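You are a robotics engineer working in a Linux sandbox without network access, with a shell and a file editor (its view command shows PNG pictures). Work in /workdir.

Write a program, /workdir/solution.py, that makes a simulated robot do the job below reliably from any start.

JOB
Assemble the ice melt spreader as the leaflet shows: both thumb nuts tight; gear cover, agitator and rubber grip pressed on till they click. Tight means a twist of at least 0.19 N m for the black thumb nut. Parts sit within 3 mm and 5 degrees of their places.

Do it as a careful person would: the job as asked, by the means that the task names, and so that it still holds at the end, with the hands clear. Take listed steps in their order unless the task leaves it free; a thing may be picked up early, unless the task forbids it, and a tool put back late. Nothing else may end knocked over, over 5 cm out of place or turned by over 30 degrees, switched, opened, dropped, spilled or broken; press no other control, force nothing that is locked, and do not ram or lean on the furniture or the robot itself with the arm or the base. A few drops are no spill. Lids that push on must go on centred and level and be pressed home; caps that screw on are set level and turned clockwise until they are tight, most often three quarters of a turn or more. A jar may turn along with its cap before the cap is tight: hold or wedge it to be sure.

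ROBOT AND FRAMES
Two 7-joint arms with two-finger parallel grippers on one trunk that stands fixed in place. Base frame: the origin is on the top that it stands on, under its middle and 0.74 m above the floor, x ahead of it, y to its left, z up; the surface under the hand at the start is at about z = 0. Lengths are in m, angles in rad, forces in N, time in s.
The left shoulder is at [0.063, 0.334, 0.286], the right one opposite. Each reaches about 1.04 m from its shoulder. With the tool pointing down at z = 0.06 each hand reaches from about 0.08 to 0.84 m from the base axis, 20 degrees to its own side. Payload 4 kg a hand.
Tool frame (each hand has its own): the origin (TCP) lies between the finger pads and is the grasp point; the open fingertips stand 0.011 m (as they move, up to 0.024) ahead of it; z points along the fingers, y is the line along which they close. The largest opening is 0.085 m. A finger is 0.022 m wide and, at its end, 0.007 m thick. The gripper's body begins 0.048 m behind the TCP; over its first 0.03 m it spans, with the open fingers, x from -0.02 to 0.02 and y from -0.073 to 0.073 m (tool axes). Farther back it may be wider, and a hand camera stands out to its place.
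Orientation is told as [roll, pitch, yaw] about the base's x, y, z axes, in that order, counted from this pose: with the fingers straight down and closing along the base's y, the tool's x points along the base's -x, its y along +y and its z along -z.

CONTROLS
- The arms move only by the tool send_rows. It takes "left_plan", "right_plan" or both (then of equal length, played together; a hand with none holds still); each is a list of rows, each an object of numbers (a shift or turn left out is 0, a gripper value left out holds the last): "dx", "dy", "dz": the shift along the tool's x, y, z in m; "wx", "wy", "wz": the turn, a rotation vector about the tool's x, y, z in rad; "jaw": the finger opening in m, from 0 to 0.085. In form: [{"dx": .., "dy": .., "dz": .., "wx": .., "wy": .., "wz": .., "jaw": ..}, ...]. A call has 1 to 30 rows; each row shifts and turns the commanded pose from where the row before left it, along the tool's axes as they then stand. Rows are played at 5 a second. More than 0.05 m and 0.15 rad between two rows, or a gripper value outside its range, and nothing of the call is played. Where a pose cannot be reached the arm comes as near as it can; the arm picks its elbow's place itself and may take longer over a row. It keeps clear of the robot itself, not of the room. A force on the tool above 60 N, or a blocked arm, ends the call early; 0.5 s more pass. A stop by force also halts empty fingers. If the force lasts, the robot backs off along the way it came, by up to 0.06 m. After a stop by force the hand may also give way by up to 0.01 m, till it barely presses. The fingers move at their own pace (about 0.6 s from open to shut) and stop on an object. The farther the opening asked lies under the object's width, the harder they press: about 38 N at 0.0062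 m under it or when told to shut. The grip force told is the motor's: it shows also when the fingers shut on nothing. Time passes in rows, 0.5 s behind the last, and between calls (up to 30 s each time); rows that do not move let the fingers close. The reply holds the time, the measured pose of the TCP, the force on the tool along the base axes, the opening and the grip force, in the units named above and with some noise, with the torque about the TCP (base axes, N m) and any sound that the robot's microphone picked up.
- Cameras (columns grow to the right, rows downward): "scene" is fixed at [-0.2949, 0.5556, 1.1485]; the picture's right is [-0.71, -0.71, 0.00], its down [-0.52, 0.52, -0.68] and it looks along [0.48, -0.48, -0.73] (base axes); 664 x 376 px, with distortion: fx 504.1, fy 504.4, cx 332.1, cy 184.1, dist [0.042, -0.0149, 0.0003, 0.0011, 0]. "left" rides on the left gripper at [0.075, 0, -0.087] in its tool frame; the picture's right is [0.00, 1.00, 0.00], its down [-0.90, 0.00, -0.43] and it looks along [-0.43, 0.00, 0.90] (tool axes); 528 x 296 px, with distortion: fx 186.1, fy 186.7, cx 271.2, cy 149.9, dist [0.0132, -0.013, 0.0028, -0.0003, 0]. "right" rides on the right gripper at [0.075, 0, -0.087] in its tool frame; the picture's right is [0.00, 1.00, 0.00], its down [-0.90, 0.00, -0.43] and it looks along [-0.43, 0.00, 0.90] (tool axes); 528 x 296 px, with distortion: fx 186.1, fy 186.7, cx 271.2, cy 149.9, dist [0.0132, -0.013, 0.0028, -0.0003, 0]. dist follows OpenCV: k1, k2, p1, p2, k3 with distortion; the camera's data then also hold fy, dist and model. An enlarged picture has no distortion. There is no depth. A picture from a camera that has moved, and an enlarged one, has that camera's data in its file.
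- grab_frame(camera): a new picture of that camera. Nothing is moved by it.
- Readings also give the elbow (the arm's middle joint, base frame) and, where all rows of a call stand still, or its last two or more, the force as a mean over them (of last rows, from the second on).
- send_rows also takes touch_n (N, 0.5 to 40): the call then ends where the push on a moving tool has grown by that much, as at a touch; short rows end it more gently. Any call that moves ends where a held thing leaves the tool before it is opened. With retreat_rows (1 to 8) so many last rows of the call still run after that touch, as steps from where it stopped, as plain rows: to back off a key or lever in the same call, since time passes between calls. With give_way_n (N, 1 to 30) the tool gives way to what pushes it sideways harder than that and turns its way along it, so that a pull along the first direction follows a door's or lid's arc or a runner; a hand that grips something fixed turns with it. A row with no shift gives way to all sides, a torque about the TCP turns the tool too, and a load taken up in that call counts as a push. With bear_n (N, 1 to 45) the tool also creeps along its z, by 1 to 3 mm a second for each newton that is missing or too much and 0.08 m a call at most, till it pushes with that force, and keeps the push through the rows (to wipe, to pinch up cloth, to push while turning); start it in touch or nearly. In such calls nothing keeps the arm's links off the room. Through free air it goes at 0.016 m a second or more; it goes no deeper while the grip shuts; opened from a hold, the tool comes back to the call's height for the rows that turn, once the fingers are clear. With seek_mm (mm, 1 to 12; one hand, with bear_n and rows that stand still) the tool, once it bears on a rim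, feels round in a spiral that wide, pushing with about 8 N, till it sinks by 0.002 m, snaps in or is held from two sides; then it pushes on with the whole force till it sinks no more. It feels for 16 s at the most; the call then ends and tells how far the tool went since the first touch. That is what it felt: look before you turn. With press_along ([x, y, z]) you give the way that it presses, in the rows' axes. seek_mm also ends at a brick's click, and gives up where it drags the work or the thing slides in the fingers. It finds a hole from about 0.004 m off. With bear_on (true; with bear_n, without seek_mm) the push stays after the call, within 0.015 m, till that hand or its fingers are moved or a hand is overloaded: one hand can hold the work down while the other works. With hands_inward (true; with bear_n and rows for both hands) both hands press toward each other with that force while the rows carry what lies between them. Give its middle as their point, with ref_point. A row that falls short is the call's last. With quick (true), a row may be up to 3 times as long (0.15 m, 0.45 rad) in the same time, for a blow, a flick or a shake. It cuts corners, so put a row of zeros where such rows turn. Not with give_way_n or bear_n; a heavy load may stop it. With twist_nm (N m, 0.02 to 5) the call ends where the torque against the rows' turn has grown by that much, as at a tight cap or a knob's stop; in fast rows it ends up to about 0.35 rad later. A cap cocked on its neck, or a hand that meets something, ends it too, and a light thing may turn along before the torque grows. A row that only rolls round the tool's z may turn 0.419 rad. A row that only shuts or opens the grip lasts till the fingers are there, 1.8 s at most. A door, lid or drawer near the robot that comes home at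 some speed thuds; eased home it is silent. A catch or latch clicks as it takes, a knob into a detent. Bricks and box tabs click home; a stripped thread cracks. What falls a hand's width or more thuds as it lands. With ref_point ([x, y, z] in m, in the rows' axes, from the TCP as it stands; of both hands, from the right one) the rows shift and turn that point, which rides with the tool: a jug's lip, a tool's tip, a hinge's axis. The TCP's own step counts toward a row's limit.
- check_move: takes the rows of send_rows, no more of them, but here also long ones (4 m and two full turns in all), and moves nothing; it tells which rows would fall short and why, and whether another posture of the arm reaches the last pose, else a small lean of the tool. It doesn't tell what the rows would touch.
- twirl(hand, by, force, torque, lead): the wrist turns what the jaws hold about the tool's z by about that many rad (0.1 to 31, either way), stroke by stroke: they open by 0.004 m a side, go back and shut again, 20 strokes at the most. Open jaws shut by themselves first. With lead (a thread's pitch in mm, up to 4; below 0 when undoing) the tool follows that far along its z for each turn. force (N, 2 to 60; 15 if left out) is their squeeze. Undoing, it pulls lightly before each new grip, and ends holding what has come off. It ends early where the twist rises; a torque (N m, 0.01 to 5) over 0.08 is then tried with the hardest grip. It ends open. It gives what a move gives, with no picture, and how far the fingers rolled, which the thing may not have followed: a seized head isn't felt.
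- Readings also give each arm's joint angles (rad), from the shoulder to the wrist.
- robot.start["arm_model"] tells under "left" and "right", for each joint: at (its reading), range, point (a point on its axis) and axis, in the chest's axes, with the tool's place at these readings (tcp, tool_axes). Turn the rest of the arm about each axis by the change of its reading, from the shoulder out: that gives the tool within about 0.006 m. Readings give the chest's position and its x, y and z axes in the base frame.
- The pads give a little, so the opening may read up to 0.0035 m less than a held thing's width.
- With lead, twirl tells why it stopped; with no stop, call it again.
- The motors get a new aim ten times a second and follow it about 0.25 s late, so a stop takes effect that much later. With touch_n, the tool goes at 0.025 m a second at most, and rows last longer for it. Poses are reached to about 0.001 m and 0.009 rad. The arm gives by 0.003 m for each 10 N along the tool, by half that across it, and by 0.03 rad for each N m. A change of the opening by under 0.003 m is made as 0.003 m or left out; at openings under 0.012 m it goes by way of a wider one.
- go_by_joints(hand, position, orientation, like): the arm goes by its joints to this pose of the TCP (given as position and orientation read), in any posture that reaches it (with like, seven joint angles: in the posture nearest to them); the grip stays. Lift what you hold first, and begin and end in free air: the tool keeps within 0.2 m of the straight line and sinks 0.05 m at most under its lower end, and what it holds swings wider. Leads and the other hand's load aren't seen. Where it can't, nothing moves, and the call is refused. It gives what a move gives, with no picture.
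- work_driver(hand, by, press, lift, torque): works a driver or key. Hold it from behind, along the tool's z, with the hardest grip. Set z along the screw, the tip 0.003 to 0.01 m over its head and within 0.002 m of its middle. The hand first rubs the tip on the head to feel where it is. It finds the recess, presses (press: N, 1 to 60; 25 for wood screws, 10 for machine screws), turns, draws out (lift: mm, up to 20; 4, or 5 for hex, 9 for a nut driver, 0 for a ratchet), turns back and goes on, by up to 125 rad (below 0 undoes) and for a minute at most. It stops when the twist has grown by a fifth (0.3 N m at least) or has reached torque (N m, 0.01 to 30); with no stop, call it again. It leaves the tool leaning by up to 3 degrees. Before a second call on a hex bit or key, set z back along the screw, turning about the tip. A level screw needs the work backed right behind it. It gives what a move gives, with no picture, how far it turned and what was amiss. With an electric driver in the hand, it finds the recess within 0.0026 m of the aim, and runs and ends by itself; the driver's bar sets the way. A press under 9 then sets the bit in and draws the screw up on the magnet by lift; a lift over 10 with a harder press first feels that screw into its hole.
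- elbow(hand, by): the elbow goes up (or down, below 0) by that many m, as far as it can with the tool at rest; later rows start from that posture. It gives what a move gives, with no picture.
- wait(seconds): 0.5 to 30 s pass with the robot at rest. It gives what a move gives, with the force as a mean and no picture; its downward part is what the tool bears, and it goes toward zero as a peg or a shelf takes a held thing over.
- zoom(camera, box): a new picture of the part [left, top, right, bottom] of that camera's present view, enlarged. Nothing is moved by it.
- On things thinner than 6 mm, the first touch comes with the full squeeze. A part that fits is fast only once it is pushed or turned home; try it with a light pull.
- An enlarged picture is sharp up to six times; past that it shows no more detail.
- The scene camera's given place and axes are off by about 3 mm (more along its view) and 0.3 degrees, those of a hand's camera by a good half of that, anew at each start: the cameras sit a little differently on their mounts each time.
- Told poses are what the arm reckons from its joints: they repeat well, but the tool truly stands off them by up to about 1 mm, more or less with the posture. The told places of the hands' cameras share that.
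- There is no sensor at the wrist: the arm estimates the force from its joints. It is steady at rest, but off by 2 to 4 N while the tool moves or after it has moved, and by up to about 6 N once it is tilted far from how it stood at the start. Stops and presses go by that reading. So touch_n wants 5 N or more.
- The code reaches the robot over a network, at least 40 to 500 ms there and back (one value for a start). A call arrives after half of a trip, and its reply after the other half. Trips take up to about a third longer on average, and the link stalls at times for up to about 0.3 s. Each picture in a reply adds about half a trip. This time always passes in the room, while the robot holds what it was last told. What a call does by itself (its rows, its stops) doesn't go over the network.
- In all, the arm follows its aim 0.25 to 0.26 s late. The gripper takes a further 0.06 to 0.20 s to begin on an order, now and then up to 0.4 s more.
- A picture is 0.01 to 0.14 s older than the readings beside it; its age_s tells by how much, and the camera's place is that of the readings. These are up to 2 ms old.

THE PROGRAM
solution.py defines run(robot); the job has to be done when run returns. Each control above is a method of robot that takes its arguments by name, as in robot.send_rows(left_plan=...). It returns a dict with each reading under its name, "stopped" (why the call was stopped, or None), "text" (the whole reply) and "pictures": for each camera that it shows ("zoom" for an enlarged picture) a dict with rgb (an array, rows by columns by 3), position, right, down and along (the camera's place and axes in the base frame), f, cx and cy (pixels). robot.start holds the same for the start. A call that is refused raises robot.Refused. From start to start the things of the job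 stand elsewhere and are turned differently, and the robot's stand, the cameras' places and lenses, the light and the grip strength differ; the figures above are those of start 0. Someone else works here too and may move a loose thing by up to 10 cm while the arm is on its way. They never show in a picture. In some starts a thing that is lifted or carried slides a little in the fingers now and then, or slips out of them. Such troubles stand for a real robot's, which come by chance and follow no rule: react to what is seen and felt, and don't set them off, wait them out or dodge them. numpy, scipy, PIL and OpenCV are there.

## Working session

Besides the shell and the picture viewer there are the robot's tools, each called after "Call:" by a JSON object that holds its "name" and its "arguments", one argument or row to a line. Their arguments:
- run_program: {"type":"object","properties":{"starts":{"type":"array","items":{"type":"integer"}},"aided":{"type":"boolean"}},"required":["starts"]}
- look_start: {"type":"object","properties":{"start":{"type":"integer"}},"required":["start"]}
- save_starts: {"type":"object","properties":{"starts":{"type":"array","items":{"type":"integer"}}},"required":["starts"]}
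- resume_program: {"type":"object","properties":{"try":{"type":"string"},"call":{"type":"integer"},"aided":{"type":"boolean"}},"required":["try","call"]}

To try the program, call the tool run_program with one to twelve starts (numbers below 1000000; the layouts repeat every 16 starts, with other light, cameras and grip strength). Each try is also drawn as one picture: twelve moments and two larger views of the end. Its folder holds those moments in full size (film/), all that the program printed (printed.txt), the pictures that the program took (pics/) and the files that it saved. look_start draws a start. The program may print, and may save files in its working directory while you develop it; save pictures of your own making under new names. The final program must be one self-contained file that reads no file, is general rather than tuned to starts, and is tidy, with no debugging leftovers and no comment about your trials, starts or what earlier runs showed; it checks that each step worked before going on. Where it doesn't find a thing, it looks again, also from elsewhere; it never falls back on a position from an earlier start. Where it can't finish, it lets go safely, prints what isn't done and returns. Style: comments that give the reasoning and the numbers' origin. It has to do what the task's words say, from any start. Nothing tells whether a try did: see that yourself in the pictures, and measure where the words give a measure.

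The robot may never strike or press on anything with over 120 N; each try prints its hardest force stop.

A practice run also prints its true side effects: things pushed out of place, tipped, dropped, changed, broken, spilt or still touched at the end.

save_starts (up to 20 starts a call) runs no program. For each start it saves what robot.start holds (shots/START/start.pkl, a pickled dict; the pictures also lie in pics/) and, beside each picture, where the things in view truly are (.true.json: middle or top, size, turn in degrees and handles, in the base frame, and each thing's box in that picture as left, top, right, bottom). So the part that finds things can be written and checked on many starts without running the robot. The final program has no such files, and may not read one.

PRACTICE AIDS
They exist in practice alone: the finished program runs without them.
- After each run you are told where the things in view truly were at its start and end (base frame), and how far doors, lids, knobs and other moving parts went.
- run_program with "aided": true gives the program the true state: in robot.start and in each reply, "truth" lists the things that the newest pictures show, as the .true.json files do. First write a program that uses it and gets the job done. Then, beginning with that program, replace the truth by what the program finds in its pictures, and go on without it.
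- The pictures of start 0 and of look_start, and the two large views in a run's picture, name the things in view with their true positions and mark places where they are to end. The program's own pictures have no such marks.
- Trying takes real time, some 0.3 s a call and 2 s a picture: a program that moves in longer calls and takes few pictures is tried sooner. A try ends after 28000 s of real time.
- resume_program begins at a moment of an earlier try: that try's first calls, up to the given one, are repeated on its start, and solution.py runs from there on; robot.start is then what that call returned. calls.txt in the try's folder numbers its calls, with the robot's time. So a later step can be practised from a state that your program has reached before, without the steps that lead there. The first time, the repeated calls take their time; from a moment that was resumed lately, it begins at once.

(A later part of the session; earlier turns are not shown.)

```bash
cd /workdir && cat src/b_parts.py src/d_arm.py
```

```text
# ---------------------------------------------------------------- the parts
# Sizes in millimetres, measured on the parts. The body's origin is on the table under the spindle's
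# bushing; its x axis points to the crank. A part that stands has its origin at its foot.

POSTS = [(-52, -40), (-52, 40), (52, -40), (52, 40)]
STUDS = [(-52, -40), (52, 40)]
GRIP_POST = (-104, 0)


def body_shape():
    s = Shape(2.5).box(-63, 71, -49, 49, 1, 21).box(-123, -63, -18, 18, 1, 21)
    for at in POSTS:
        s.tube(5.8, 50, 110, at).tube(6.5, 21, 50, at, wall=False).ring(5.8, 110, at)
        if at in STUDS:
            s.tube(4, 110, 121, at).ring(4, 120.8, at).ring(3.1, 122, at)
        else:
            s.tube(3.8, 110, 116.5, at).ring(3.8, 116.4, at)
    s.tube(8.8, 30, 109, GRIP_POST).ring(7, 111.3, GRIP_POST)
    # The gearbox's walls and the fork, each with a notch for the crank's axle.
    for y in (-1, 1):
        s.box(-26, 40, 27 * y, 31 * y, 21, 56).box(35.5, 40, 4.5 * y, 31 * y, 21, 56)
        s.box(65.3, 70.4, 4.5 * y, 10 * y, 21, 56).loop(65.3, 70.4, 4.6 * y, 10 * y, 56)
        s.line((35.4, 7 * y, 55.8), (35.4, 26 * y, 55.8)).line((39.8, 7 * y, 55.8), (39.8, 30 * y, 55.8))
        s.line((-22, 27 * y, 55.8), (35, 27 * y, 55.8)).line((-26, 31 * y, 55.4), (39, 31 * y, 55.4))
    s.box(-26, -22.5, -31, 31, 21, 56).box(35.5, 40, -5, 5, 21, 46).box(65.3, 70.4, -5, 5, 21, 46)
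    s.line((-22.5, -26, 55.8), (-22.5, 26, 55.8)).line((-26.2, -30, 55.8), (-26.2, 30, 55.8))
    return s.tube(7.8, 21, 35, hole=4.6, wall=False).ring(7.8, 35).ring(5.3, 35)


def spindle_shape(teeth=True):
    s = Shape(2.0).tube(3.95, 19, 114).tube(3.95, 0, 10).tube(10, 10, 19, wall=False).ring(3.9, 19.2)
    s.tube(3.95, 114, 117, top=2.8, wall=False).ring(4, 114).ring(2.8, 117)
    s.spacing = 0.8
    for a in np.arange(12) * np.pi / 6 if teeth else []:
        corners = apply(turn(z=a), [(9.9, -1.6, 19), (12.6, -0.75, 19), (12.6, 0.75, 19), (9.9, 1.6, 19)])
        for start, end in zip(corners, corners[1:]):
            s.line(start, end)
    return s


def crank_shape():
    """z runs along the axle from the gear's outer face, x along the arm to the knob."""
    s = Shape(1.5).tube(19, 0, 5.5, wall=False).tube(4, 5.5, 62)
    s.tube(6.9, 14, 19).ring(6.9, 14).ring(6.9, 19).tube(6.9, 26, 47).ring(6.7, 26).ring(6.7, 46.8)
    s.box(-5.5, 41, -5.4, 5.4, 62, 66).line((-5.5, -4, 63), (-5.5, 4, 63))
    for y, z in itertools.product((-5.3, 5.3), (62.4, 65.6)):
        s.line((-4, y, z), (28, y, z))
    return s.tube(7.6, 69, 88, (36, 0)).tube(7.6, 88, 91, (36, 0), top=5.6).ring(5.6, 91, (36, 0))


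def cover_shape():
    """Its origin lies under the boss; the slot for the crank's axle is on +x."""
    s = Shape(2.0).box(-29, 43.4, -34, 34, 24, 26).loop(-29, 43.4, -34, 34, 25.8, 2).loop(-29, 43.4, -34, 34, 0, 2)
    s.box(-29, -27, -34, 34, 0, 26).box(41.4, 43.4, -34, 34, 0, 26)
    s.box(-29, 43.4, 32, 34, 0, 26).box(-29, 43.4, -34, -32, 0, 26)
    for x, y in itertools.product((-28.8, 43.2), (-33.8, 33.8)):
        s.line((x, y, 1), (x, y, 25))
    return s.tube(10.9, 26, 36, hole=4.5).ring(10.8, 35.8).ring(4.8, 35.8)


def spinner_shape():
    s = Shape(2.0).tube(44, 0, 2.5, wall=False).ring(44, 2.3)
    s.tube(10, 2.5, 22, hole=4.3).ring(9.9, 21.8).ring(4.3, 22)
    s.box(-43.5, 43.5, -1, 1, 2, 10.5).box(-1, 1, -43.5, 43.5, 2, 10.5)
    for a, b in itertools.product((-1, 1), (-1, 1)):
        s.line((12 * a, b, 10.5), (43 * a, b, 10.5)).line((b, 12 * a, 10.5), (b, 43 * a, 10.5))
    return s


def deck_shape():
    s = Shape(2.5).box(-62, 62, -50, 50, 0, 4).loop(-62, 62, -50, 50, 3.8, 8)
    s.tube(28.5, 4, 17, hole=26).ring(28.6, 16.8).ring(26, 16.8).ring(4.8, 4.2)
    for at in POSTS:
        s.ring(4.55, 4.2, at)
    return s


def nut_shape():
    return Shape(1.0).tube(12.4, 0, 15, hole=4).ring(12.4, 14.8).ring(4.3, 15).ring(12.1, 0)


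def flow_disc_shape():
    s = Shape(1.5).tube(25, 0, 3, wall=False).ring(25.1, 2.8).ring(4.85, 3, (0, 17)).ring(4.85, 3, (0, -17))
    return s.tube(8.3, 3, 19, hole=4.3).ring(8.3, 18.8).ring(4.5, 19)


def agitator_shape():
    s = Shape(1.0).tube(8.4, 0, 18).ring(8.1, 17.7).ring(8.4, 0.3).box(-22, 22, -1.5, 1.5, 0.5, 7.2)
    for a, y, z in itertools.product((-1, 1), (-1.5, 1.5), (0.8, 7.1)):
        s.line((10 * a, y, z), (21.5 * a, y, z))
    return s


def grip_shape():
    """Its origin is the middle of the open end."""
    s = Shape(2.0).tube(14.7, 0, 86.2, hole=10).tube(14.3, 86.2, 89.5, top=11.6)
    return s.ring(14.4, 0).ring(10, 0).ring(14.3, 86.2).ring(11.6, 89.4)


def hopper_shape():
    s = Shape(3.0).tube(32, 0, 14, hole=29.3).tube(32, 14, 54.5, hole=29.3, top=62).tube(62, 54.5, 80, hole=59)
    return s.ring(61.9, 79.9).ring(58.9, 80).ring(58.6, 58.2).ring(53.8, 58).ring(32.1, 0).ring(29.4, 0)


def sieve_shape():
    s = Shape(3.0).tube(58, 0, 3, hole=53, wall=False).tube(8, 4, 24).ring(7.8, 23.8)
    for r in (58.1, 52.7, 42.9, 40.9, 31.9, 30, 20.8):
        s.ring(r, 3.6)
    for a, side in itertools.product(np.arange(12) * np.pi / 6, (-1, 1)):
        s.line(*apply(turn(z=a), [(22, side, 3.6), (52, side, 3.6)]))
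    return s


def holder_shape():
    s = Shape(2.0).box(-28, 28, -28, 28, 0, 15).loop(-27.8, 27.8, -27.8, 27.8, 14.8, 2).loop(-28, 28, -28, 28, 0, 2)
    for x, y in itertools.product((-27.8, 27.8), repeat=2):
        s.line((x, y, 1), (x, y, 14))
    return s


def rest_shape():
    """The crank's axle lies along x in the notches of the two uprights."""
    s = Shape(2.0).box(-27, 27, -26, 26, 0, 4).loop(-27, 27, -26, 26, 4, 1)
    for x, y in itertools.product((-9, 21.3), (-1, 1)):
        s.box(x - 2.3, x + 2.3, 5 * y, 16 * y, 4, 54).box(x - 2.3, x + 2.3, 0, 5 * y, 4, 46)
        s.loop(x - 2.3, x + 2.3, 5.5 * y, 16 * y, 54).line((x - 2.3, 16 * y, 6), (x - 2.3, 16 * y, 53))
        s.line((x + 2.3, 16 * y, 6), (x + 2.3, 16 * y, 53))
    return s


def leaflet_shape():
    """The leaflet's board leans back along +x; it is filled with steps that stay just behind its face."""
    s = Shape(12.0).line((-95, -210, 3), (-95, 210, 3)).line((48, -210, 264), (48, 210, 264))
    for x in np.arange(-92, 50, 10):
        s.box(x, 97, -208, 208, 0, (x + 95) * 1.8)
    return s.line((-95, -210, 3), (48, -210, 264)).line((-95, 210, 3), (48, 210, 264))


def trunk_shape():
    """The robot's middle post, in the base frame: a foot, a plate and a pole that leans backward."""
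    s = Shape().tube(54, 0, 60).box(-110, 55, -26, 26, 60, 112)
    for z in range(100, 900, 50):
        s.tube(28, z, z + 50, (-20 - 0.25 * (z - 75), 0))
    return s


# ---------------------------------------------------------------- the robot's own geometry

DOWN = pose(np.diag([-1.0, 1.0, -1.0]))     # the tool's axes at orientation [0, 0, 0]
WIDE = 0.085


def fingertip(jaw):
    """How far the fingertips stand ahead of the TCP: they swing on links of 57.5 mm."""
    return (np.sqrt(57.5 ** 2 - (min(jaw, WIDE) / MM / 2 - 5.5) ** 2) - 33.0) * MM


def finger_screen(jaw):
    """What the hand hides from its own camera."""
    half, tip = jaw / MM / 2, fingertip(jaw) / MM
    s = Shape().box(-20, 20, -75, 75, -100, -45)
    for side in (-1, 1):
        s.box(-11, 11, side * half, side * (half + 8), tip - 38, tip)
        s.box(-12, 12, side * half, side * (half + 13), tip - 38, tip - 18)
        s.box(-15, 15, side * (half + 1), side * (half + 30), tip - 60, tip - 36)
        s.box(-20, 20, side * min(half, 8), side * 70, -60, tip - 44)
    return s


def pad_shape(jaw):
    """The crisp edges of the two finger pads, by which a hand's camera finds its own mounting."""
    half, tip = jaw / MM / 2, fingertip(jaw) / MM
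    s = Shape(1.0)
    for side in (-1, 1):
        s.line((-8, side * (half + 0.1), tip), (8, side * (half + 0.1), tip))
        s.line((-10.85, side * half, tip - 4), (-10.85, side * half, tip - 22))
        for out in (1.6, 6.65):
            s.line((11, side * (half + out), tip - 5), (11, side * (half + out), tip - 36))
        for back in (3.7, 37.5):
            s.line((11, side * (half + 2.3), tip - back), (11, side * (half + 6.3), tip - back))
    return s


@functools.lru_cache(maxsize=None)
def hand_balls(jaw):
    """Balls (x, y, z, radius in the tool frame) that fill the gripper with its cameras."""
    half, tip = jaw / MM / 2, fingertip(jaw) / MM
    balls = [(0, 0, z, 40) for z in (-112, -135, -160)]
    balls += [(0, y, z, 19) for y in (-26, 0, 26) for z in (-66, -88)]
    balls += [(-42, y, z, 16) for y in (-9, 9) for z in (-90, -108)]
    balls += [(83, y, -96, 20) for y in (-8, 8)] + [(55, 0, -112, 14)]
    balls += [(68, y, -147, 17) for y in (-32, -11, 11, 32)]
    for side in (-1, 1):
        balls += [(x, side * (half + 4), tip - back, 4) for x in (-7, 0, 7) for back in (4, 11, 18, 26)]
        knuckle, crook = np.array([half + 24, tip - 50]), np.array([56 + half / 5, -62 - half / 2])
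        chain = [(half + 9, tip - 34), (half + 14, tip - 43)]
        chain += [knuckle + share * (crook - knuckle) for share in (0, 0.33, 0.67, 1)]
        balls += [(x, side * y, z, 9) for x in (-6, 6) for y, z in chain]
        balls += [(x, side * (half + 8), tip - 47, 7) for x in (-13, 13)]
    return np.array(balls) * MM


class Kinematics:
    """One arm's joints, from the model in the robot's first reply."""

    def __init__(self, model, chest):
        self.limits = np.array(model['range'], float)
        self.points = apply(chest, model['point'])
        self.axes = unit(np.array(model['axis'], float)) @ chest[:3, :3].T
        axes = Rotation.from_matrix(np.array(model['tool_axes'], float).T).as_matrix()
        self.tool = chest @ pose(axes, model['tcp'])
        # Turning every joint back by its reading gives the arm at zero: straight up.
        self.tool, self.points, self.axes = self.forward(-np.array(model['at'], float))
        self.shoulder = np.r_[self.points[0, :2], self.points[1, 2]]
        self.upper, self.fore = np.diff(self.points[1::2, 2])
        self.hand = self.tool[2, 3] - self.points[5, 2]
        self.signs = np.sign(self.axes[:, 1] + self.axes[:, 2])

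    def forward(self, q):
        """The tool's pose, and a point and the direction of each joint's axis."""
        R, t = np.eye(3), np.zeros(3)
        points, axes = np.empty((7, 3)), np.empty((7, 3))
        for i in range(7):
            points[i], axes[i] = R @ self.points[i] + t, R @ self.axes[i]
            R = R @ cv2.Rodrigues(self.axes[i] * q[i])[0]
            t = points[i] - R @ self.points[i]
        return pose(R, t) @ self.tool, points, axes

    def solve(self, T, margin=0.1):
        """The elbow-up posture (joint 3 at zero) that puts the tool at T, or None."""
        wrist = T[:3, 3] - self.hand * T[:3, 2] - self.shoulder
        span = norm(wrist)
        bend = (span ** 2 - self.upper ** 2 - self.fore ** 2) / (2 * self.upper * self.fore)
        if not -0.9 < bend < 0.985:
            return None
        bend = np.arccos(bend)
        azimuth = np.arctan2(wrist[1], wrist[0])
        rise = np.arccos(wrist[2] / span) - np.arctan2(self.fore * np.sin(bend), self.upper + self.fore * np.cos(bend))
        rest = (inv(turn(z=azimuth) @ turn(y=rise + bend)) @ T @ inv(self.tool))[:3, :3]
        roll, flex = np.arctan2(rest[1, 2], rest[0, 2]), np.arccos(np.clip(rest[2, 2], -1, 1))
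        q = np.array([azimuth, rise, 0, bend, roll, flex, np.arctan2(rest[2, 1], -rest[2, 0])]) * self.signs
        # The links are set off sideways by a few millimetres, which Newton steps take up.
        for _ in range(3):
            now, points, axes = self.forward(q)
            error = np.r_[T[:3, 3] - now[:3, 3], cv2.Rodrigues(T[:3, :3] @ now[:3, :3].T)[0].ravel()]
            J = np.c_[np.cross(axes, now[:3, 3] - points), axes].T * [1, 1, 0, 1, 1, 1, 1]
            q = q + np.linalg.solve(J.T @ J + 1e-5 * np.eye(7), J.T @ error)
        q = wrap(q)
        # The elbow's bend does not depend on where the robot puts the elbow, so it needs less margin.
        margin = margin * np.array([1, 1, 1, 0.3, 1, 1, 1])
        within = np.all((q > self.limits[:, 0] + margin) & (q < self.limits[:, 1] - margin))
        # A wrist that is nearly straight would have to spin to follow small moves.
        return q if within and abs(q[5]) > 0.3 and norm(error) < 0.005 else None

    def link_balls(self, q):
        """The tool's pose, and balls that fill the upper arm, the forearm and the wrist."""
        tool, points, _ = self.forward(q)
        flange = apply(tool, (0, 0, -0.17))
        links = ((points[1], points[3], 9, 0.055), (points[3], points[5], 7, 0.05), (points[5], flange, 4, 0.045))
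        return tool, np.vstack([np.c_[np.linspace(a, b, count), np.full(count, r)] for a, b, count, r in links])
```

```bash
cd /workdir && cat src/e_motion.py
```

```text
# ---------------------------------------------------------------- moving

class Trouble(Exception):
    """A step did not go as it should; it is tried again from what is then seen."""


class Thing:
    """Something in the room, with its pose once that is known."""

    def __init__(self, name, shape, margin=2 * MM):
        self.name, self.shape, self.margin = name, shape, margin
        self.pose = None
        self.set_shape(shape)

    def set_shape(self, shape):
        self.shape, self.outline = shape, shape.outline()
        self.middle = (self.outline.min(0) + self.outline.max(0)) / 2
        self.radius = np.linalg.norm(self.outline - self.middle, axis=1).max() + 5 * MM

    def centre(self, T=None):
        return apply(self.pose if T is None else T, self.middle)


class Room:
    """All that the hands must keep off."""

    def __init__(self):
        self.things = []
        self.wall = None        # a pose on the table's far edge whose x axis points into the wall

    def clearance(self, balls, skip=()):
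        """The least free space around these balls, less each obstacle's margin; 0.05 m at most."""
        centres, radii = balls[:, :3], balls[:, 3]
        # Only the fingertips have any business near the table.
        least = min(0.05, np.min(centres[:, 2] - radii - 0.2 * (radii - 4 * MM)))
        if self.wall is not None:
            # A shelf juts out from the wall to 0.11 m before the table's edge, from 0.55 m up.
            # The wall's direction is taken from the leaflet, which stands askew by up to 5 degrees.
            local = apply(inv(self.wall), centres)
            ahead = -local[:, 0] - 0.08 * np.abs(local[:, 1])
            shelf = np.hypot(np.maximum(ahead - 0.115, 0), np.maximum(0.54 - centres[:, 2], 0))
            least = min(least, np.min(np.minimum(ahead + 0.01, shelf) - radii))
        for thing in self.things:
            if thing.pose is None or thing in skip:
                continue
            near = np.linalg.norm(centres - thing.centre(), axis=1) - radii - thing.radius - thing.margin < least
            if near.any():
                gaps = thing.shape.distance(apply(inv(thing.pose), centres[near])) - radii[near]
                least = min(least, gaps.min() - thing.margin)
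        return least


def gap(a, b):
    """The least distance between two sets of balls."""
    return float(np.min(cdist(a[:, :3], b[:, :3]) - a[:, 3:] - b[:, 3]))


class Hand:
    """One arm with its gripper and camera."""

    def __init__(self, robot, name, room):
        self.robot, self.name, self.room, self.other = robot, name, room, None
        start = robot.start
        chest = pose(np.array(start['chest axes'], float).T, start['chest position'])
        self.arm = Kinematics(start['arm_model'][name], chest)
        column = Thing(name + ' column', Shape().tube(47, 0, 335), 6 * MM)
        column.pose = shift(*self.arm.shoulder[:2])
        self.column = column
        room.things.append(column)
        self.lens = View(start['pictures'][name])
        self.held, self.hold = None, None   # the part in the fingers, and its pose in the tool frame
        self.first_hold, self.clicked, self.calibrated = None, False, False
        self.note(start)
        self.aim, self.jaw, self.settled = self.tool, WIDE, True
        self.mount = inv(self.tool) @ self.lens.pose        # the camera's pose in the tool frame

    # -- readings

    def note(self, reply):
        self.reply = reply
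        angles = Rotation.from_euler('xyz', reply[self.name + '_orientation'])
        self.tool = pose(angles.as_matrix(), reply[self.name + '_position']) @ DOWN
        self.q = np.array(reply[self.name + '_joint angles'], float)
        self.width = reply[self.name + '_width']
        self.force, self.twist = np.array(reply[self.name + '_ft_force'], float), reply[self.name + '_torque'][2]
        if self.held:
            self.held.pose = self.tool @ self.hold

    def call(self, control, **arguments):
        try:
            reply = getattr(self.robot, control)(**arguments)
        except self.robot.Refused as refusal:
            raise Trouble(f'the {self.name} arm refused {control}: {refusal}') from None
        # A snap is told once, in whichever reply comes next; a picture's reply has no readings.
        self.clicked |= 'snap' in reply.get('heard', '')
        if control not in ('grab_frame', 'zoom'):
            self.note(reply)
            self.other.note(reply)
            self.settled = False
        trace(self, control, arguments, reply)  # DEV
        return reply

    def settle(self):
        """The arm creeps on by some 0.5 mm after a call has returned."""
        if not self.settled:
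            self.call('wait', seconds=0.5)
        self.settled = True

    # -- looking

    def screens(self, tool, jaw, load=None):
        """What hides the room from the hand's camera: the fingers and a load (shape, pose in the tool)."""
        return [(finger_screen(jaw), tool)] + ([(load[0], tool @ load[1])] if load else [])

    def held_shape(self):
        return self.held.squeezed(self.hold[1, :3], self.width)

    def load(self):
        return (self.held_shape(), self.hold) if self.held else None

    def camera(self, tool, jaw, load=None):
        """The camera as it would be with the tool there."""
        return Camera(tool @ self.mount, self.lens.f, self.lens.centre, self.lens.size,
                      self.screens(tool, jaw, load))

    def look(self, points=None, border=0.0):
        """A new picture: the whole view, or enlarged to hold these points with a border around."""
        self.settle()
        if points is None:
            picture = self.call('grab_frame', camera=self.name)['pictures'][self.name]
        else:
            box = zoom_box(self.camera(self.tool, self.width), points, border)
            picture = self.call('zoom', camera=self.name, box=box)['pictures']['zoom']
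        # The camera's told place stands about 1 mm off the tool's, so it is reckoned from the tool.
        view = View(picture, self.tool @ self.mount, self.screens(self.tool, self.width))
        keep(view, picture)  # DEV
        return view

    def calibrate(self):
        """Finds how the camera truly sits on the hand, from the fingers that it sees."""
        pads = pad_shape(self.width)
        views = [self.look(apply(self.tool, (0, side * (self.width / 2 + 3 * MM), -0.008)), 0.018) for side in (-1, 1)]
        for view in views:
            view.screens = []
        eye = views[0].pose
        guess = sweep(views, pads, [self.tool], grid(8 * MM, 0.7 * MM, np.eye(3)), 0.7 * MM)[0][1]
        T = refine(views, pads, guess, (2 * MM,) * 3 + (0.004,) * 3, eye, reach=1 * MM)
        note('pads', support(views, pads, T)[0], T, self.tool, views, pads, ())  # DEV
        if support(views, pads, T)[0] > 0.8:
            self.mount, self.calibrated = inv(T) @ eye, True

    # -- checking moves beforehand

    def balls(self, q, jaw):
        """The tool's pose and the balls of the arm; the first three lie at its own column."""
        tool, links = self.arm.link_balls(q)
        hand = hand_balls(round(jaw, 3))
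        return tool, np.vstack([links, np.c_[apply(tool, hand[:, :3]), hand[:, 3]]])

    def clearance(self, q, jaw, skip=(), load=None, avoid=None):
        """The least free space around the arm, and around a load (thing, pose in the tool), in posture q."""
        tool, balls = self.balls(q, jaw)
        skip = [*skip, self.held]
        least = min(self.room.clearance(balls[9:], skip), self.room.clearance(balls[:9], skip + [self.column]),
                    gap(balls[16:], balls[:7]))
        if load:
            points = apply(tool @ load[1], load[0].outline)
            points = np.c_[points, np.full(len(points), 4 * MM)]
            least = min(least, self.room.clearance(points, skip + [load[0]]), gap(points, balls[:9]))
            balls = np.vstack([balls, points])
        if avoid is not None:
            least = min(least, gap(balls, avoid) - 0.02)
        return least

    def line_clearance(self, poses, jaw, skip=()):
        """The least free space along straight moves through poses; negative if the arm can't follow."""
        least, last = 1.0, None
        for A, B in zip(poses, poses[1:]):
            count = 2 + int(norm(B[:3, 3] - A[:3, 3]) / 0.025)
            for share in np.linspace(0, 1, count)[(0 if last is None else 1):]:
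                # The margin leaves room for the elbow, which wanders a little in straight moves.
                q = self.arm.solve(between(A, B, share), 0.15)
                if q is None or (last is not None and np.abs(q - last).max() > 1.0):
                    return -1.0
                least, last = min(least, self.clearance(q, jaw, skip)), q
                if least < 0:
                    return least
        return least

    # -- moves

    def move(self, goal, step=0.03, jaw=None, still=0, **options):
        """Goes straight to goal, in rows of at most step, and stands still for some rows more."""
        start = self.aim
        count = max(1, int(np.ceil(max(norm(goal[:3, 3] - start[:3, 3]) / step, norm(rotvec(inv(start) @ goal)) / 0.1))))
        poses = [between(start, goal, i / count) for i in range(count + 1)]
        rows = [dict(zip(('dx', 'dy', 'dz', 'wx', 'wy', 'wz'), np.r_[D[:3, 3], rotvec(D)].tolist()))
                for D in (inv(A) @ B for A, B in zip(poses, poses[1:]))] + [{'dz': 0.0}] * still
        if jaw is not None:
            rows[0]['jaw'] = self.jaw = float(jaw)
        for first in range(0, len(rows), 30):
            reply = self.call('send_rows', **{self.name + '_plan': rows[first:first + 30]}, **options)
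            if reply['stopped']:
                break
        # Rows count from the commanded pose; a stop or a press sets that to where the tool is.
        self.aim = self.tool if reply['stopped'] or 'bear_n' in options else goal
        self.settled = still >= 3 and not reply['stopped']
        return reply

    def reach(self, goal, step=5 * MM, point=(0, 0, 0), within=1.5 * MM):
        """Goes straight to goal through free air, and corrects until this point of the tool is there."""
        for attempt in range(4):
            if self.move(goal, step, still=3, touch_n=8)['stopped']:
                raise Trouble(f'the {self.name} hand met something: {self.reply["stopped"]}')
            miss = apply(self.tool, point) - apply(goal, point)
            twist = rotvec(self.tool @ inv(goal))
            if norm(miss) > 12 * MM or norm(twist) > 0.1:
                self.aim = self.tool
                raise Trouble(f'the {self.name} arm fell short')
            if norm(miss[:2]) < within and abs(miss[2]) < 1.5 * MM and norm(twist) < 0.012:
                break
            # The arm lands on a grid of about 1 mm and 0.01 rad, so a full correction overshoots.
            if attempt < 3:
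                self.aim = pose(turn(*twist * (norm(twist) > 0.009))[:3, :3] @ goal[:3, :3], goal[:3, 3] + 0.7 * miss)

    def jaws(self, opening):
        self.jaw = float(np.clip(opening, 0, WIDE))
        return self.call('send_rows', **{self.name + '_plan': [{'jaw': self.jaw}, {'dz': 0.0}, {'dz': 0.0}]})

    def follow(self, path):
        """Goes by the joints through these postures."""
        for end in path:
            start = self.q
            # Short legs leave the robot no choice of its own about the way between.
            count = 1 + int(np.abs((end - start) * (1, 1, 1, 0.8, 0.6, 0.6, 0.25)).max() / 0.9)
            for q in np.linspace(start, end, count + 1)[1:]:
                self.aim = self.arm.forward(q)[0]
                angles = Rotation.from_matrix((self.aim @ DOWN)[:3, :3]).as_euler('xyz')
                reply = self.call('go_by_joints', hand=self.name, position=self.aim[:3, 3].tolist(),
                                  orientation=angles.tolist(), like=q.tolist())
                if reply['stopped'] or norm(self.tool[:3, 3] - self.aim[:3, 3]) > 0.01:
                    self.aim = self.tool
                    raise Trouble(f'the {self.name} arm was stopped on its way: {reply["stopped"]}')

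    def rests(self):
        """Postures with the hand high: from leaning right back to hanging 0.4 m out, all round."""
        bends = ((-0.85, 1.7, 1.6), (-0.35, 2.1, 1.39), (-0.05, 1.95, 1.24), (0.3, 1.55, 1.29))
        return [np.array([azimuth, rise, 0, bend, 0, flex, 0]) * self.arm.signs
                for azimuth in np.arange(-105, 106, 15) * DEG for rise, bend, flex in bends]

    def route(self, goal, other):
        """The shortest chain of postures to goal through free air, with the other arm in posture other."""
        avoid = self.other.balls(other, self.other.width)[1]

        @functools.lru_cache(None)
        def room(q):
            return self.clearance(np.array(q), self.width, load=self.held and (self.held, self.hold), avoid=avoid)

        ends = [(self.arm.forward(q)[0], room(tuple(q))) for q in (self.q, goal)]

        def roomy(q):
            """2 cm of free air; less only close to an end of the way that has less itself."""
            tool = self.arm.forward(q)[0][:3, 3]
            return room(tuple(q)) >= min([0.02] + [left - 2 * MM + 0.15 * norm(tool - T[:3, 3]) for T, left in ends])

        def free(a, b):
            count = 2 + int(np.abs((b - a) * (0.8, 0.8, 0.5, 0.6, 0.3, 0.3, 0.12)).max() / 0.02)
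            return all(roomy(a + (b - a) * i / count) for i in sorted(range(1, count), key=lambda i: -(i & -i)))

        if norm(goal - self.q) < 0.02 or free(self.q, goal):
            return [goal]
        above = [self.arm.solve(shift(z=z) @ T) for T, _ in ends for z in (0.05, 0.11, 0.2)]
        nodes = np.array([self.q, goal] + [q for q in above + self.rests() if q is not None and roomy(q)])
        lengths = 0.3 + np.linalg.norm((nodes[:, None] - nodes) * (1, 1, 1, 1, 0.5, 0.5, 0.15), axis=2)
        lengths[0, 1], good = np.inf, set()
        # Legs are checked only once the shortest chain uses them.
        for _ in range(500):
            before = dijkstra(lengths, indices=0, return_predecessors=True)[1]
            if before[1] < 0:
                break
            chain = [1]
            while chain[0] != 0:
                chain.insert(0, before[chain[0]])
            for leg in zip(chain, chain[1:]):
                if leg not in good and not free(*nodes[list(leg)]):
                    lengths[leg] = lengths[leg[::-1]] = np.inf
                    break
                good.add(leg)
            else:
                return list(nodes[chain[1:]])
        return None

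    def retreats(self, postures):
        """Where this arm may wait while the other one takes these postures, the best place first."""
        wanted = np.vstack([self.other.balls(q, WIDE)[1][::2] for q in postures])

        def room(q):
            """The shoulder cannot get out of the way, so the free space counts only farther out."""
            balls = self.balls(q, self.width)[1]
            return min(gap(balls[3:], wanted), 0.06 + 3 * gap(balls[1:3], wanted))

        # Each arm keeps to its own side, where it is seldom in the way.
        spots = [(min(room(q), 0.16) - 0.1 * abs(q[1] + 0.85) - 0.03 * abs(q[0]), q) for q in self.rests()
                 if room(q) > 0.06 and self.clearance(q, self.width) > 0.03]
        return [self.q] * (room(self.q) > 0.09) + [q for _, q in sorted(spots, key=lambda spot: -spot[0])[:5]]

    def travel(self, T, later=()):
        """Goes to the pose T through free air; the other arm makes way for it and for later poses."""
        wanted = [self.arm.solve(pose) for pose in (T, *later)]
        if wanted[0] is None:
            raise Trouble(f'the {self.name} arm cannot reach its goal')
        for drawn_in in (False, True):
            for spot in self.other.retreats([q for q in wanted if q is not None]):
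                mine = self.route(wanted[0], spot)
                theirs = [] if spot is self.other.q or mine is None else self.other.route(spot, self.q)
                if mine is not None and theirs is not None:
                    self.other.follow(theirs)
                    return self.follow(mine)
            # The arms may block each other; then this one draws in first.
            paths = (self.route(spot, self.other.q) for spot in self.retreats([self.other.q]) if spot is not self.q)
            self.follow([] if drawn_in else next(filter(None, paths), []))
        stuck(self, wanted)  # DEV
        raise Trouble(f'the {self.name} arm finds no free way')


def strain(hand, q):
    """A cost for postures near the ends of the joints' ranges, or with the arm stretched or folded."""
    free = np.minimum(q - hand.arm.limits[:, 0], hand.arm.limits[:, 1] - q)
    return float(6 * np.sum(np.maximum(0.6 - free, 0) ** 2) + 0.5 * (abs(q[3]) - 1.7) ** 2)


def zoom_box(camera, points, border):
    """The part of the camera's view that holds these points; beyond six times it gains no detail."""
    pixels = camera.project(np.atleast_2d(points))
    low, high = np.clip(pixels.min(0), 0, camera.size), np.clip(pixels.max(0), 0, camera.size)
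    span = high - low + 2 * border / camera.pixel(np.mean(np.atleast_2d(points), axis=0))
    half = camera.size / 2 * np.clip((span / camera.size).max(), 1 / 6, 0.98)
    middle = np.clip((low + high) / 2, half, camera.size - half)
    return np.r_[middle - half, middle + half].tolist()
```

```bash
cd /workdir && cat src/c_vision.py src/f_table.py
```

```text
# ---------------------------------------------------------------- fitting shapes to pictures

EDGE_FLOOR = 0.008      # tone step per pixel that the cameras' grain alone does not reach
SURE = 0.5              # share of its edges that a shape must show to count as seen; chance gives up to 0.4


class Camera:
    """A pinhole camera (x right, y down, z ahead) with the shapes that ride in front of it."""

    def __init__(self, T, f, centre, size, screens=()):
        self.pose, self.f, self.screens = T, float(f), list(screens)
        self.centre, self.size = np.array(centre, float), np.array(size)

    @property
    def eye(self):
        return self.pose[:3, 3]

    def project(self, points):
        local = (points - self.eye) @ self.pose[:3, :3]
        return self.centre + self.f * local[..., :2] / np.maximum(local[..., 2:], 1e-3)

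    def pixel(self, point):
        """The width of a pixel at this point."""
        return max((point - self.eye) @ self.pose[:3, 2], 0.02) / self.f

    def on_level(self, pixels, z):
        """Where the rays through pixels meet the level z."""
        rays = (np.atleast_2d(pixels) - self.centre) / self.f
        rays = np.c_[rays, np.ones(len(rays))] @ self.pose[:3, :3].T
        return self.eye + rays * (z - self.eye[2]) / np.minimum(rays[:, 2:], -1e-3)

    def inside(self, pixels, border=3):
        return ((pixels >= border) & (pixels <= self.size - 1 - border)).all(-1)

    def clear(self, points, others=()):
        """Which points lie in the picture with neither the robot nor other things before them."""
        seen = self.inside(self.project(points))
        for shape, T in [*self.screens, *others]:
            back = inv(T)
            seen[seen] = ~shape.hides(apply(back, points[seen]), apply(back, self.eye), 0.7 * MM)
        return seen

    def edges(self, shape, T, others=()):
        """The shape's visible edge points (own frame), their pixels and their normals in the picture."""
        eye = apply(inv(T), self.eye)
        points, tangents = shape.edges(eye)
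        world = apply(T, points)
        pixels = self.project(world)
        run = self.project(apply(T, points + 0.1 * MM * tangents)) - pixels
        # An edge that runs along the line of sight has no direction in the picture.
        seen = np.linalg.norm(run, axis=1) > 0.25 * 0.1 * MM / self.pixel(T[:3, 3])
        seen &= self.clear(world, others)
        seen[seen] = ~shape.hides(points[seen], eye)
        self.last_tags = [t for t, s in zip(getattr(shape, 'last_tags', []), seen) if s]  # DEV
        run = unit(run[seen])
        return points[seen], pixels[seen], np.c_[-run[:, 1], run[:, 0]]


class View(Camera):
    """One picture without distortion, taken from the pose T or else from where the robot tells."""

    def __init__(self, picture, T=None, screens=()):
        if T is None:
            axes = np.array([picture['right'], picture['down'], picture['along']], float).T
            T = pose(Rotation.from_matrix(axes).as_matrix(), picture['position'])
        self.rgb = np.ascontiguousarray(picture['rgb'])
        # cx and cy count from a pixel's corner, OpenCV from its middle.
        cx, cy, f = picture['cx'] - 0.5, picture['cy'] - 0.5, picture['f']
        super().__init__(T, f, (cx, cy), self.rgb.shape[1::-1], screens)
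        if 'dist' in picture:
            own, plain = (np.array([[f, 0, cx], [0, fy, cy], [0, 0, 1.0]]) for fy in (picture.get('fy', f), f))
            maps = cv2.initUndistortRectifyMap(own, np.array(picture['dist'], float), None, plain,
                                               self.rgb.shape[1::-1], cv2.CV_32FC1)
            self.rgb = cv2.remap(self.rgb, *maps, cv2.INTER_LINEAR, borderMode=cv2.BORDER_REPLICATE)
        # The square root gives edges on black parts a fair weight beside those on bright ones.
        self.tone = cv2.GaussianBlur(np.sqrt(self.rgb.astype(np.float32) / 255), (0, 0), 0.8)
        self._slopes = {}

    def slopes(self, blur):
        """For eight directions, how much each pixel looks like an edge (0 to 1), spread by blur pixels."""
        blur = round(2 ** (round(2 * np.log2(max(blur, 0.7))) / 2), 2)
        if blur not in self._slopes:
            gx, gy = (cv2.Sobel(self.tone, -1, *order, scale=1 / 8) for order in ((1, 0), (0, 1)))
            maps = []
            for a in np.arange(8) * np.pi / 8:
                across = np.linalg.norm(gx * np.cos(a) + gy * np.sin(a), axis=2)
                lengthwise = np.linalg.norm(gy * np.cos(a) - gx * np.sin(a), axis=2)
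                strength = np.maximum(across - 1.5 * lengthwise, 0).astype(np.float32)
                strength = strength / (strength + 2 * EDGE_FLOOR)
                maps.append(np.pad(cv2.GaussianBlur(strength, (0, 0), blur)[1:-1, 1:-1], 1))
            self._slopes[blur] = np.array(maps)
        return self._slopes[blur]

    def nearest_edges(self, pixels, normals, reach):
        """Along each normal: the offset in pixels of the likeliest edge within reach, and its strength."""
        steps = np.arange(-np.ceil(2 * reach) - 2, np.ceil(2 * reach) + 3) / 2
        profile = 0
        for side in (-1.5, 0, 1.5):
            at = (pixels + side * normals[:, ::-1] * (1, -1))[:, None] + steps[:, None] * normals[:, None]
            profile = profile + cv2.remap(self.tone, at.astype(np.float32), None, cv2.INTER_LINEAR,
                                          borderMode=cv2.BORDER_REPLICATE) / 3
        slope = np.linalg.norm(profile[:, 2:] - profile[:, :-2], axis=2)
        before, here, after = slope[:, :-2], slope[:, 1:-1], slope[:, 2:]
        steps = steps[2:-2]
        merit = (here >= before) * (here > after) * here / (here + 3 * EDGE_FLOOR)
        merit = merit * np.exp(-(steps / reach) ** 2)
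        best = np.arange(len(pixels)), merit.argmax(1)
        bend = np.minimum(before[best] - 2 * here[best] + after[best], -1e-6)
        offset = steps[best[1]] + np.clip(0.25 * (before[best] - after[best]) / bend, -0.25, 0.25)
        return offset, here[best] * (merit[best] > 0)


def twist_rows(view, world, normals, frame):
    """How far each point moves along its normal in the picture for a small twist about frame."""
    local = (world - view.eye) @ view.pose[:3, :3]
    pull = np.c_[normals, -(normals * local[:, :2]).sum(1) / local[:, 2]] * view.f / local[:, 2:]
    pull = pull @ view.pose[:3, :3].T
    return np.c_[pull @ frame[:3, :3], np.cross(world - frame[:3, 3], pull) @ frame[:3, :3]]


def matches(view, shape, T, reach, others=()):
    """Edge points (base frame), normals, offsets to the edges found and weights, within reach metres."""
    points, pixels, normals = view.edges(shape, T, others)
    if len(points) == 0:
        return points, normals, np.zeros(0), np.zeros(0)
    reach = max(reach / view.pixel(T[:3, 3]), 1.5)
    offset, strength = view.nearest_edges(pixels, normals, reach)
    weight = (strength > EDGE_FLOOR) * strength / (strength + 3 * EDGE_FLOOR) / (1 + (2.5 * offset / reach) ** 2)
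    return apply(T, points), normals, offset, weight


def trust(view, weight, T, reach):
    """Weights for a fit. Neighbouring edge points share their errors (bevels, shading), so a whole
    picture counts as some 25 measurements of 0.2 mm each, and as less while the match is rough."""
    return weight * 25 / (weight.sum() + 25) * (view.pixel(T[:3, 3]) / max(0.2 * MM, reach / 8)) ** 2


def refine(views, shape, T, freedom, frame=None, others=(), reach=2 * MM):
    """The pose near T at which the shape's edges lie on those in the views.

    freedom tells how far the thing may be off in each of the six ways of frame (by default the
    base axes, set at the thing); 0 locks a way."""
    frame = shift(*T[:3, 3]) if frame is None else frame
    freedom = np.array(freedom, float)
    twist, start = np.zeros(6), T
    for step in np.geomspace(reach, min(reach, 0.6 * MM), 6).tolist() + [min(reach, 0.6 * MM)] * 2:
        lhs, rhs = np.eye(6), -twist
        for view in views:
            world, normals, offset, weight = matches(view, shape, T, step, others)
            rows = twist_rows(view, world, normals, frame) * freedom
            weight = trust(view, weight, T, step)
            lhs = lhs + rows.T @ (rows * weight[:, None])
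            rhs = rhs + rows.T @ (offset * weight)
        twist = twist + np.linalg.solve(lhs, rhs)
        T = nudge(start, twist * freedom, frame)
    return T


def support(views, shape, T, others=()):
    """The share of the shape's visible edge points that have an edge right on them, and their number."""
    good = total = 0
    for view in views:
        _, _, offset, weight = matches(view, shape, T, 1.0 * MM, others)
        good += np.sum((weight > 0) & (np.abs(offset) < max(1.0, 0.5 * MM / view.pixel(T[:3, 3]))))
        total += len(offset)
    return good / max(total, 1), total


def sweep(views, shape, guesses, shifts, step, others=(), keep=3):
    """The best few poses, with their scores, among all guesses tried with all shifts (spaced by step)."""
    found = []
    for T in guesses:
        score, count = np.zeros(len(shifts)), 0
        for view in views:
            points, _, normals = view.edges(shape, T, others)
            few = slice(None, None, 1 + len(points) // 250)
            points, normals = apply(T, points[few]), normals[few]
            way = np.round(np.arctan2(normals[:, 1], normals[:, 0]) / (np.pi / 8)).astype(int) % 8
            pixels = np.round(view.project(points[None] + shifts[:, None])).astype(int)
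            pixels = np.clip(pixels, 0, view.size - 1)
            score += view.slopes(0.5 * step / view.pixel(T[:3, 3]))[way, pixels[..., 1], pixels[..., 0]].sum(1)
            count += len(points)
        found.append((score.max() / (count + 20), shift(*shifts[score.argmax()]) @ T))
    return sorted(found, key=FIRST, reverse=True)[:keep]


def best_fit(views, shape, guesses, freedom, frame, others, reach=2 * MM):
    """The best of the guesses once refined, as (share of edges seen, pose). frame gives a pose's pivot."""
    found = []
    for guess in guesses:
        T = refine(views, shape, guess, freedom, frame(guess), others, reach)
        share, count = support(views, shape, T, others)
        found.append((share * count / (count + 5), T))
    return max(found, key=FIRST)


def locate(views, shape, T, freedom, frame, radius, spins=(0.0,), others=()):
    """The best fit within radius of T, turned by about one of the spins."""
    step = max(radius / 8, 1.5 * MM)
    found = sweep(views, shape, [spun(T, angle, frame(T)[:3, 3]) for angle in spins], grid(radius, step), step, others, 2)
    return best_fit(views, shape, [T] + [guess for _, guess in found], freedom, frame, others, max(step, 2 * MM))


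def grid(radius, step, axes=np.eye(3)[:2]):
    """Shifts along the axes, spaced by step, within radius."""
    ticks = np.arange(-int(radius / step), int(radius / step) + 1) * step
    shifts = np.array(list(itertools.product(ticks, repeat=len(axes)))) @ np.array(axes)
    return shifts[np.linalg.norm(shifts, axis=1) <= radius * 1.001]


# ---------------------------------------------------------------- how each part is taken

PAD = 11 * MM       # half the width of a finger


class Grasp(collections.namedtuple('Grasp', 'pose width cost fits')):
    """The tool's pose in the part's frame, the width between the fingers, how poor a choice it is,
    and whether the part can be put in with it or only carried."""

    @property
    def opening(self):
        return min(self.width + 18 * MM, WIDE)


def pinch(tilt, width, tips):
    """The tool's pose on a vertical hub at the origin, leaning by tilt degrees about the line along
    which the fingers close, with their lowest corner at the height tips (mm)."""
    T = turn(y=tilt * DEG) @ DOWN
    tip, side = fingertip(width), -np.sign(T[2, 0])
    contact, corner = apply(T, [(side * PAD * abs(np.sin(tilt * DEG)), 0, tip - 5 * MM), (side * PAD, 0, tip)])
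    return shift(-contact[0], 0, tips * MM - corner[2]) @ T


def crosswise(tilt, side, width, depth, along, corner=0):
    """The tool's pose across a part that lies with its x axis down. The fingers lean by tilt degrees
    toward the part's -z end and reach depth mm below its axis; their ends lie at z = along mm, or with
    corner = -1 the corner nearer that end does."""
    T = turn(y=(90 + tilt) * DEG) @ turn(z=np.pi * (side < 0))
    ends = apply(T, [(side * PAD, 0, fingertip(width)), (-side * PAD, 0, fingertip(width))])
    at = ends[0] if corner else (ends[:, 0].max(), 0, ends[ends[:, 0].argmax(), 2] if abs(tilt) > 20 else ends[:, 2].mean())
    return shift(*(np.array([depth, 0, along]) * MM - at)) @ T


class Loose(Thing):
    """A thing that stands loose on the table. It has this colour, and it looks the same again after a
    turn by period degrees (0: after any turn)."""

    # How far a fit may move it from the guess: it stands level, on a table known to a millimetre.
    freedom = (3 * MM, 3 * MM, 0.7 * MM, 0.004, 0.004, 0.1)

    def __init__(self, name, shape, colour, period):
        super().__init__(name, shape)
        self.colour, self.period, self.lost = colour, period * DEG, True
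        self.mark = self.outline        # the points that enclose what has its colour

    def rests(self):
        """The ways in which it may lie on the table, as poses at the origin."""
        return [np.eye(4)]

    def spins(self, rest):
        """Headings to try for it, so close that none of its points moves by over 8 mm between two."""
        period = self.period if lean(rest) < 0.1 else 2 * np.pi
        return np.linspace(0, period, 1 + int(period / min(8 * MM / self.radius, 15 * DEG)), endpoint=False)

    def fit_frame(self, T):
        return shift(*self.centre(T))


class Part(Loose):
    """A part that stands on the table and is taken from above by a round hub.

    seat is its pose in the body's frame. width is the hub's, tips the fingertips' height on the part,
    and guides the heights above its seat at which it meets a shaft, post or rim (all in millimetres)."""

    stands = True
    tilts = (0, 15, -15, 30, -30, 45, -45)

    def __init__(self, name, shape, colour, period, seat, width, tips, guides, clicks=False, on_spindle=False):
        super().__init__(name, shape, colour, period)
        self.seat, self.clicks, self.on_spindle = seat, clicks, on_spindle
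        self.width, self.tips, self.guides = width * MM, tips, np.array(guides) * MM
        self.fitted = None      # its pose in the body's frame once it is in

    def grasps(self):
        return [Grasp(turn(z=yaw) @ pinch(tilt, self.width, self.tips), self.width, abs(tilt) / 15, True)
                for tilt in self.tilts for yaw in np.arange(24) * 15 * DEG]

    def seats(self):
        """The poses in the body's frame that all count as its seat."""
        return [self.seat @ turn(z=a) for a in np.arange(0, 2 * np.pi - 1e-6, self.period or 15 * DEG)]

    def lying(self, T):
        """Its pose when it rests on the bare table, at the place and heading of T."""
        return upright(*T[:2, 3], heading(T))

    def squeezed(self, direction, width):
        """Its shape between fingers that close along this direction and stand so far apart."""
        return self.shape


class Cover(Part):
    """Its boss twists in the fingers at the first touch, and the skirt fits within a degree only. So it
    is taken across its flat sides, by a hand that leans out of the spindle's way."""

    def grasps(self):
        sides = [Grasp(shift(x * MM) @ turn(z=yaw) @ pinch(tilt, 68 * MM, 9), 68 * MM, abs(x - 5) / 15 + abs(tilt) / 40, True)
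                 for x in (-9, -3, 3, 9, 15, 21) for yaw in (0, np.pi) for tilt in (12, -12, 20, -20, 28, -28, 36, -36)]
        return sides + [grasp._replace(cost=grasp.cost + 5) for grasp in super().grasps()]


class Nut(Part):
    def grasps(self):
        """The wrist can turn it only if the fingers stand along its axis."""
        return [grasp._replace(fits=grasp.cost == 0) for grasp in super().grasps()]


class Hopper(Part):
    """It is wider than the jaws open, so they pinch the wall of its rim."""

    def grasps(self):
        return [Grasp(turn(z=yaw) @ shift(y=side * 60.5 * MM) @ pinch(tilt, self.width, self.tips), self.width, abs(tilt) / 15, True)
                for tilt in self.tilts[:5] for side in (-1, 1) for yaw in np.arange(24) * 15 * DEG]


class Crank(Part):
    """It is taken by the flat sides of its arm: anywhere else the hand would meet the body's posts."""

    freedom = (3 * MM, 3 * MM, 1.5 * MM, 0.05, 0.05, 0.1)
    stands = False

    def __init__(self, *arguments):
        super().__init__(*arguments)
        self.mark = self.outline[self.outline[:, 2] > 68 * MM]      # only its knob is red

    def rests(self):
        return [self.lying(turn(y=90 * DEG)), shift(z=50 * MM) @ turn(y=90 * DEG)]

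    def lying(self, T):
        """Out of its rest it lies on its gear and its knob, and its axle rises by 21 degrees."""
        return upright(*T[:2, 3], np.arctan2(T[1, 2], T[0, 2]), 18.5 * MM) @ turn(y=69 * DEG)

    def grasps(self):
        # With side 1 the camera looks down on the gear. The pad's corner stays 3 mm off the fork.
        found = [Grasp(crosswise(tilt, side, self.width, 14, 58.5, -1), self.width, abs(tilt - 20) / 15 + 1.5 * (side < 0), True)
                 for tilt in (0, 10, 20, 30, 40) for side in (1, -1)]
        # Just to move it, the round sleeve on its axle allows the hand to lean any way.
        return found + [Grasp(turn(z=roll * DEG) @ crosswise(tilt, side, self.width, 10, 37), self.width,
                              1 + abs(tilt - 20) / 20 + abs(roll) / 20, False)
                        for tilt in (-25, -10, 5, 20, 35, 50) for side in (1, -1) for roll in (0, -18, 18, -35, 35)]


class Grip(Part):
    """It lies on its side (its x axis down) and has to stand, so the tool leans halfway at both ends."""

    freedom = (3 * MM, 3 * MM, 0.7 * MM, 0.01, 0.01, 0.1)
    stands = False

    def rests(self):
        return [self.lying(turn(y=90 * DEG))]

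    def lying(self, T):
        return upright(*T[:2, 3], np.arctan2(T[1, 2], T[0, 2]), 14.5 * MM) @ turn(y=90 * DEG)

    def squeezed(self, direction, width):
        """The hollow rubber goes oval over its whole length."""
        return Group([(self.shape, pose(np.eye(3) - (1 - width / (29.4 * MM)) * np.outer(direction, direction)))])

    def grasps(self):
        return [Grasp(turn(z=roll * DEG) @ crosswise(tilt, side, self.width, 5.5 if roll else 11.5, along), self.width,
                      abs(tilt - 45) / 20 + (60 - along) / 30 + abs(roll) / 15 + 0.5 * (side < 0), tilt > 20 and along > 40)
                for tilt in (45, 35, 55, 25, 10, -10, -30) for along in (60, 45, 28) for side in (1, -1)
                for roll in (0, -15, 15)]


def part_list():
    """The parts in the leaflet's order."""

    def at(z, xy=(0, 0)):
        return shift(xy[0] * MM, xy[1] * MM, z * MM)

    return [
        Part('gear spindle', spindle_shape(), 'plain', 30, at(25.2), 8, 92, [9.8]),
        Crank('gear crank', crank_shape(), 'red', 360, at(50, (15.25, 0)) @ turn(y=90 * DEG), 14.5, 0, [8]),
        Cover('gear cover', cover_shape(), 'plain', 360, at(50), 22, 27.8, [68.5, 6], clicks=True, on_spindle=True),
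        Part('spinner disc', spinner_shape(), 'orange', 90, at(86), 20, 12.5, [56.5], on_spindle=True),
        Part('hopper deck', deck_shape(), 'plain', 180, at(110), 57, 6.5, [32, 12], on_spindle=True),
        *[Nut('black thumb nut', nut_shape(), 'plain', 0, at(114, stud), 25, 3, [8]) for stud in STUDS],
        Part('flow disc', flow_disc_shape(), 'yellow', 180, at(114), 16.6, 8, [28], on_spindle=True),
        Part('agitator', agitator_shape(), 'red', 180, at(133), 16.8, 9, [9], clicks=True, on_spindle=True),
        Grip('rubber grip', grip_shape(), 'plain', 0, at(28, GRIP_POST), 28, 0, [83], clicks=True),
        Hopper('hopper', hopper_shape(), 'blue', 0, at(114), 3, 65, [13]),
        Part('lump sieve', sieve_shape(), 'mesh', 30, at(172), 16, 9, [22]),
    ]
```

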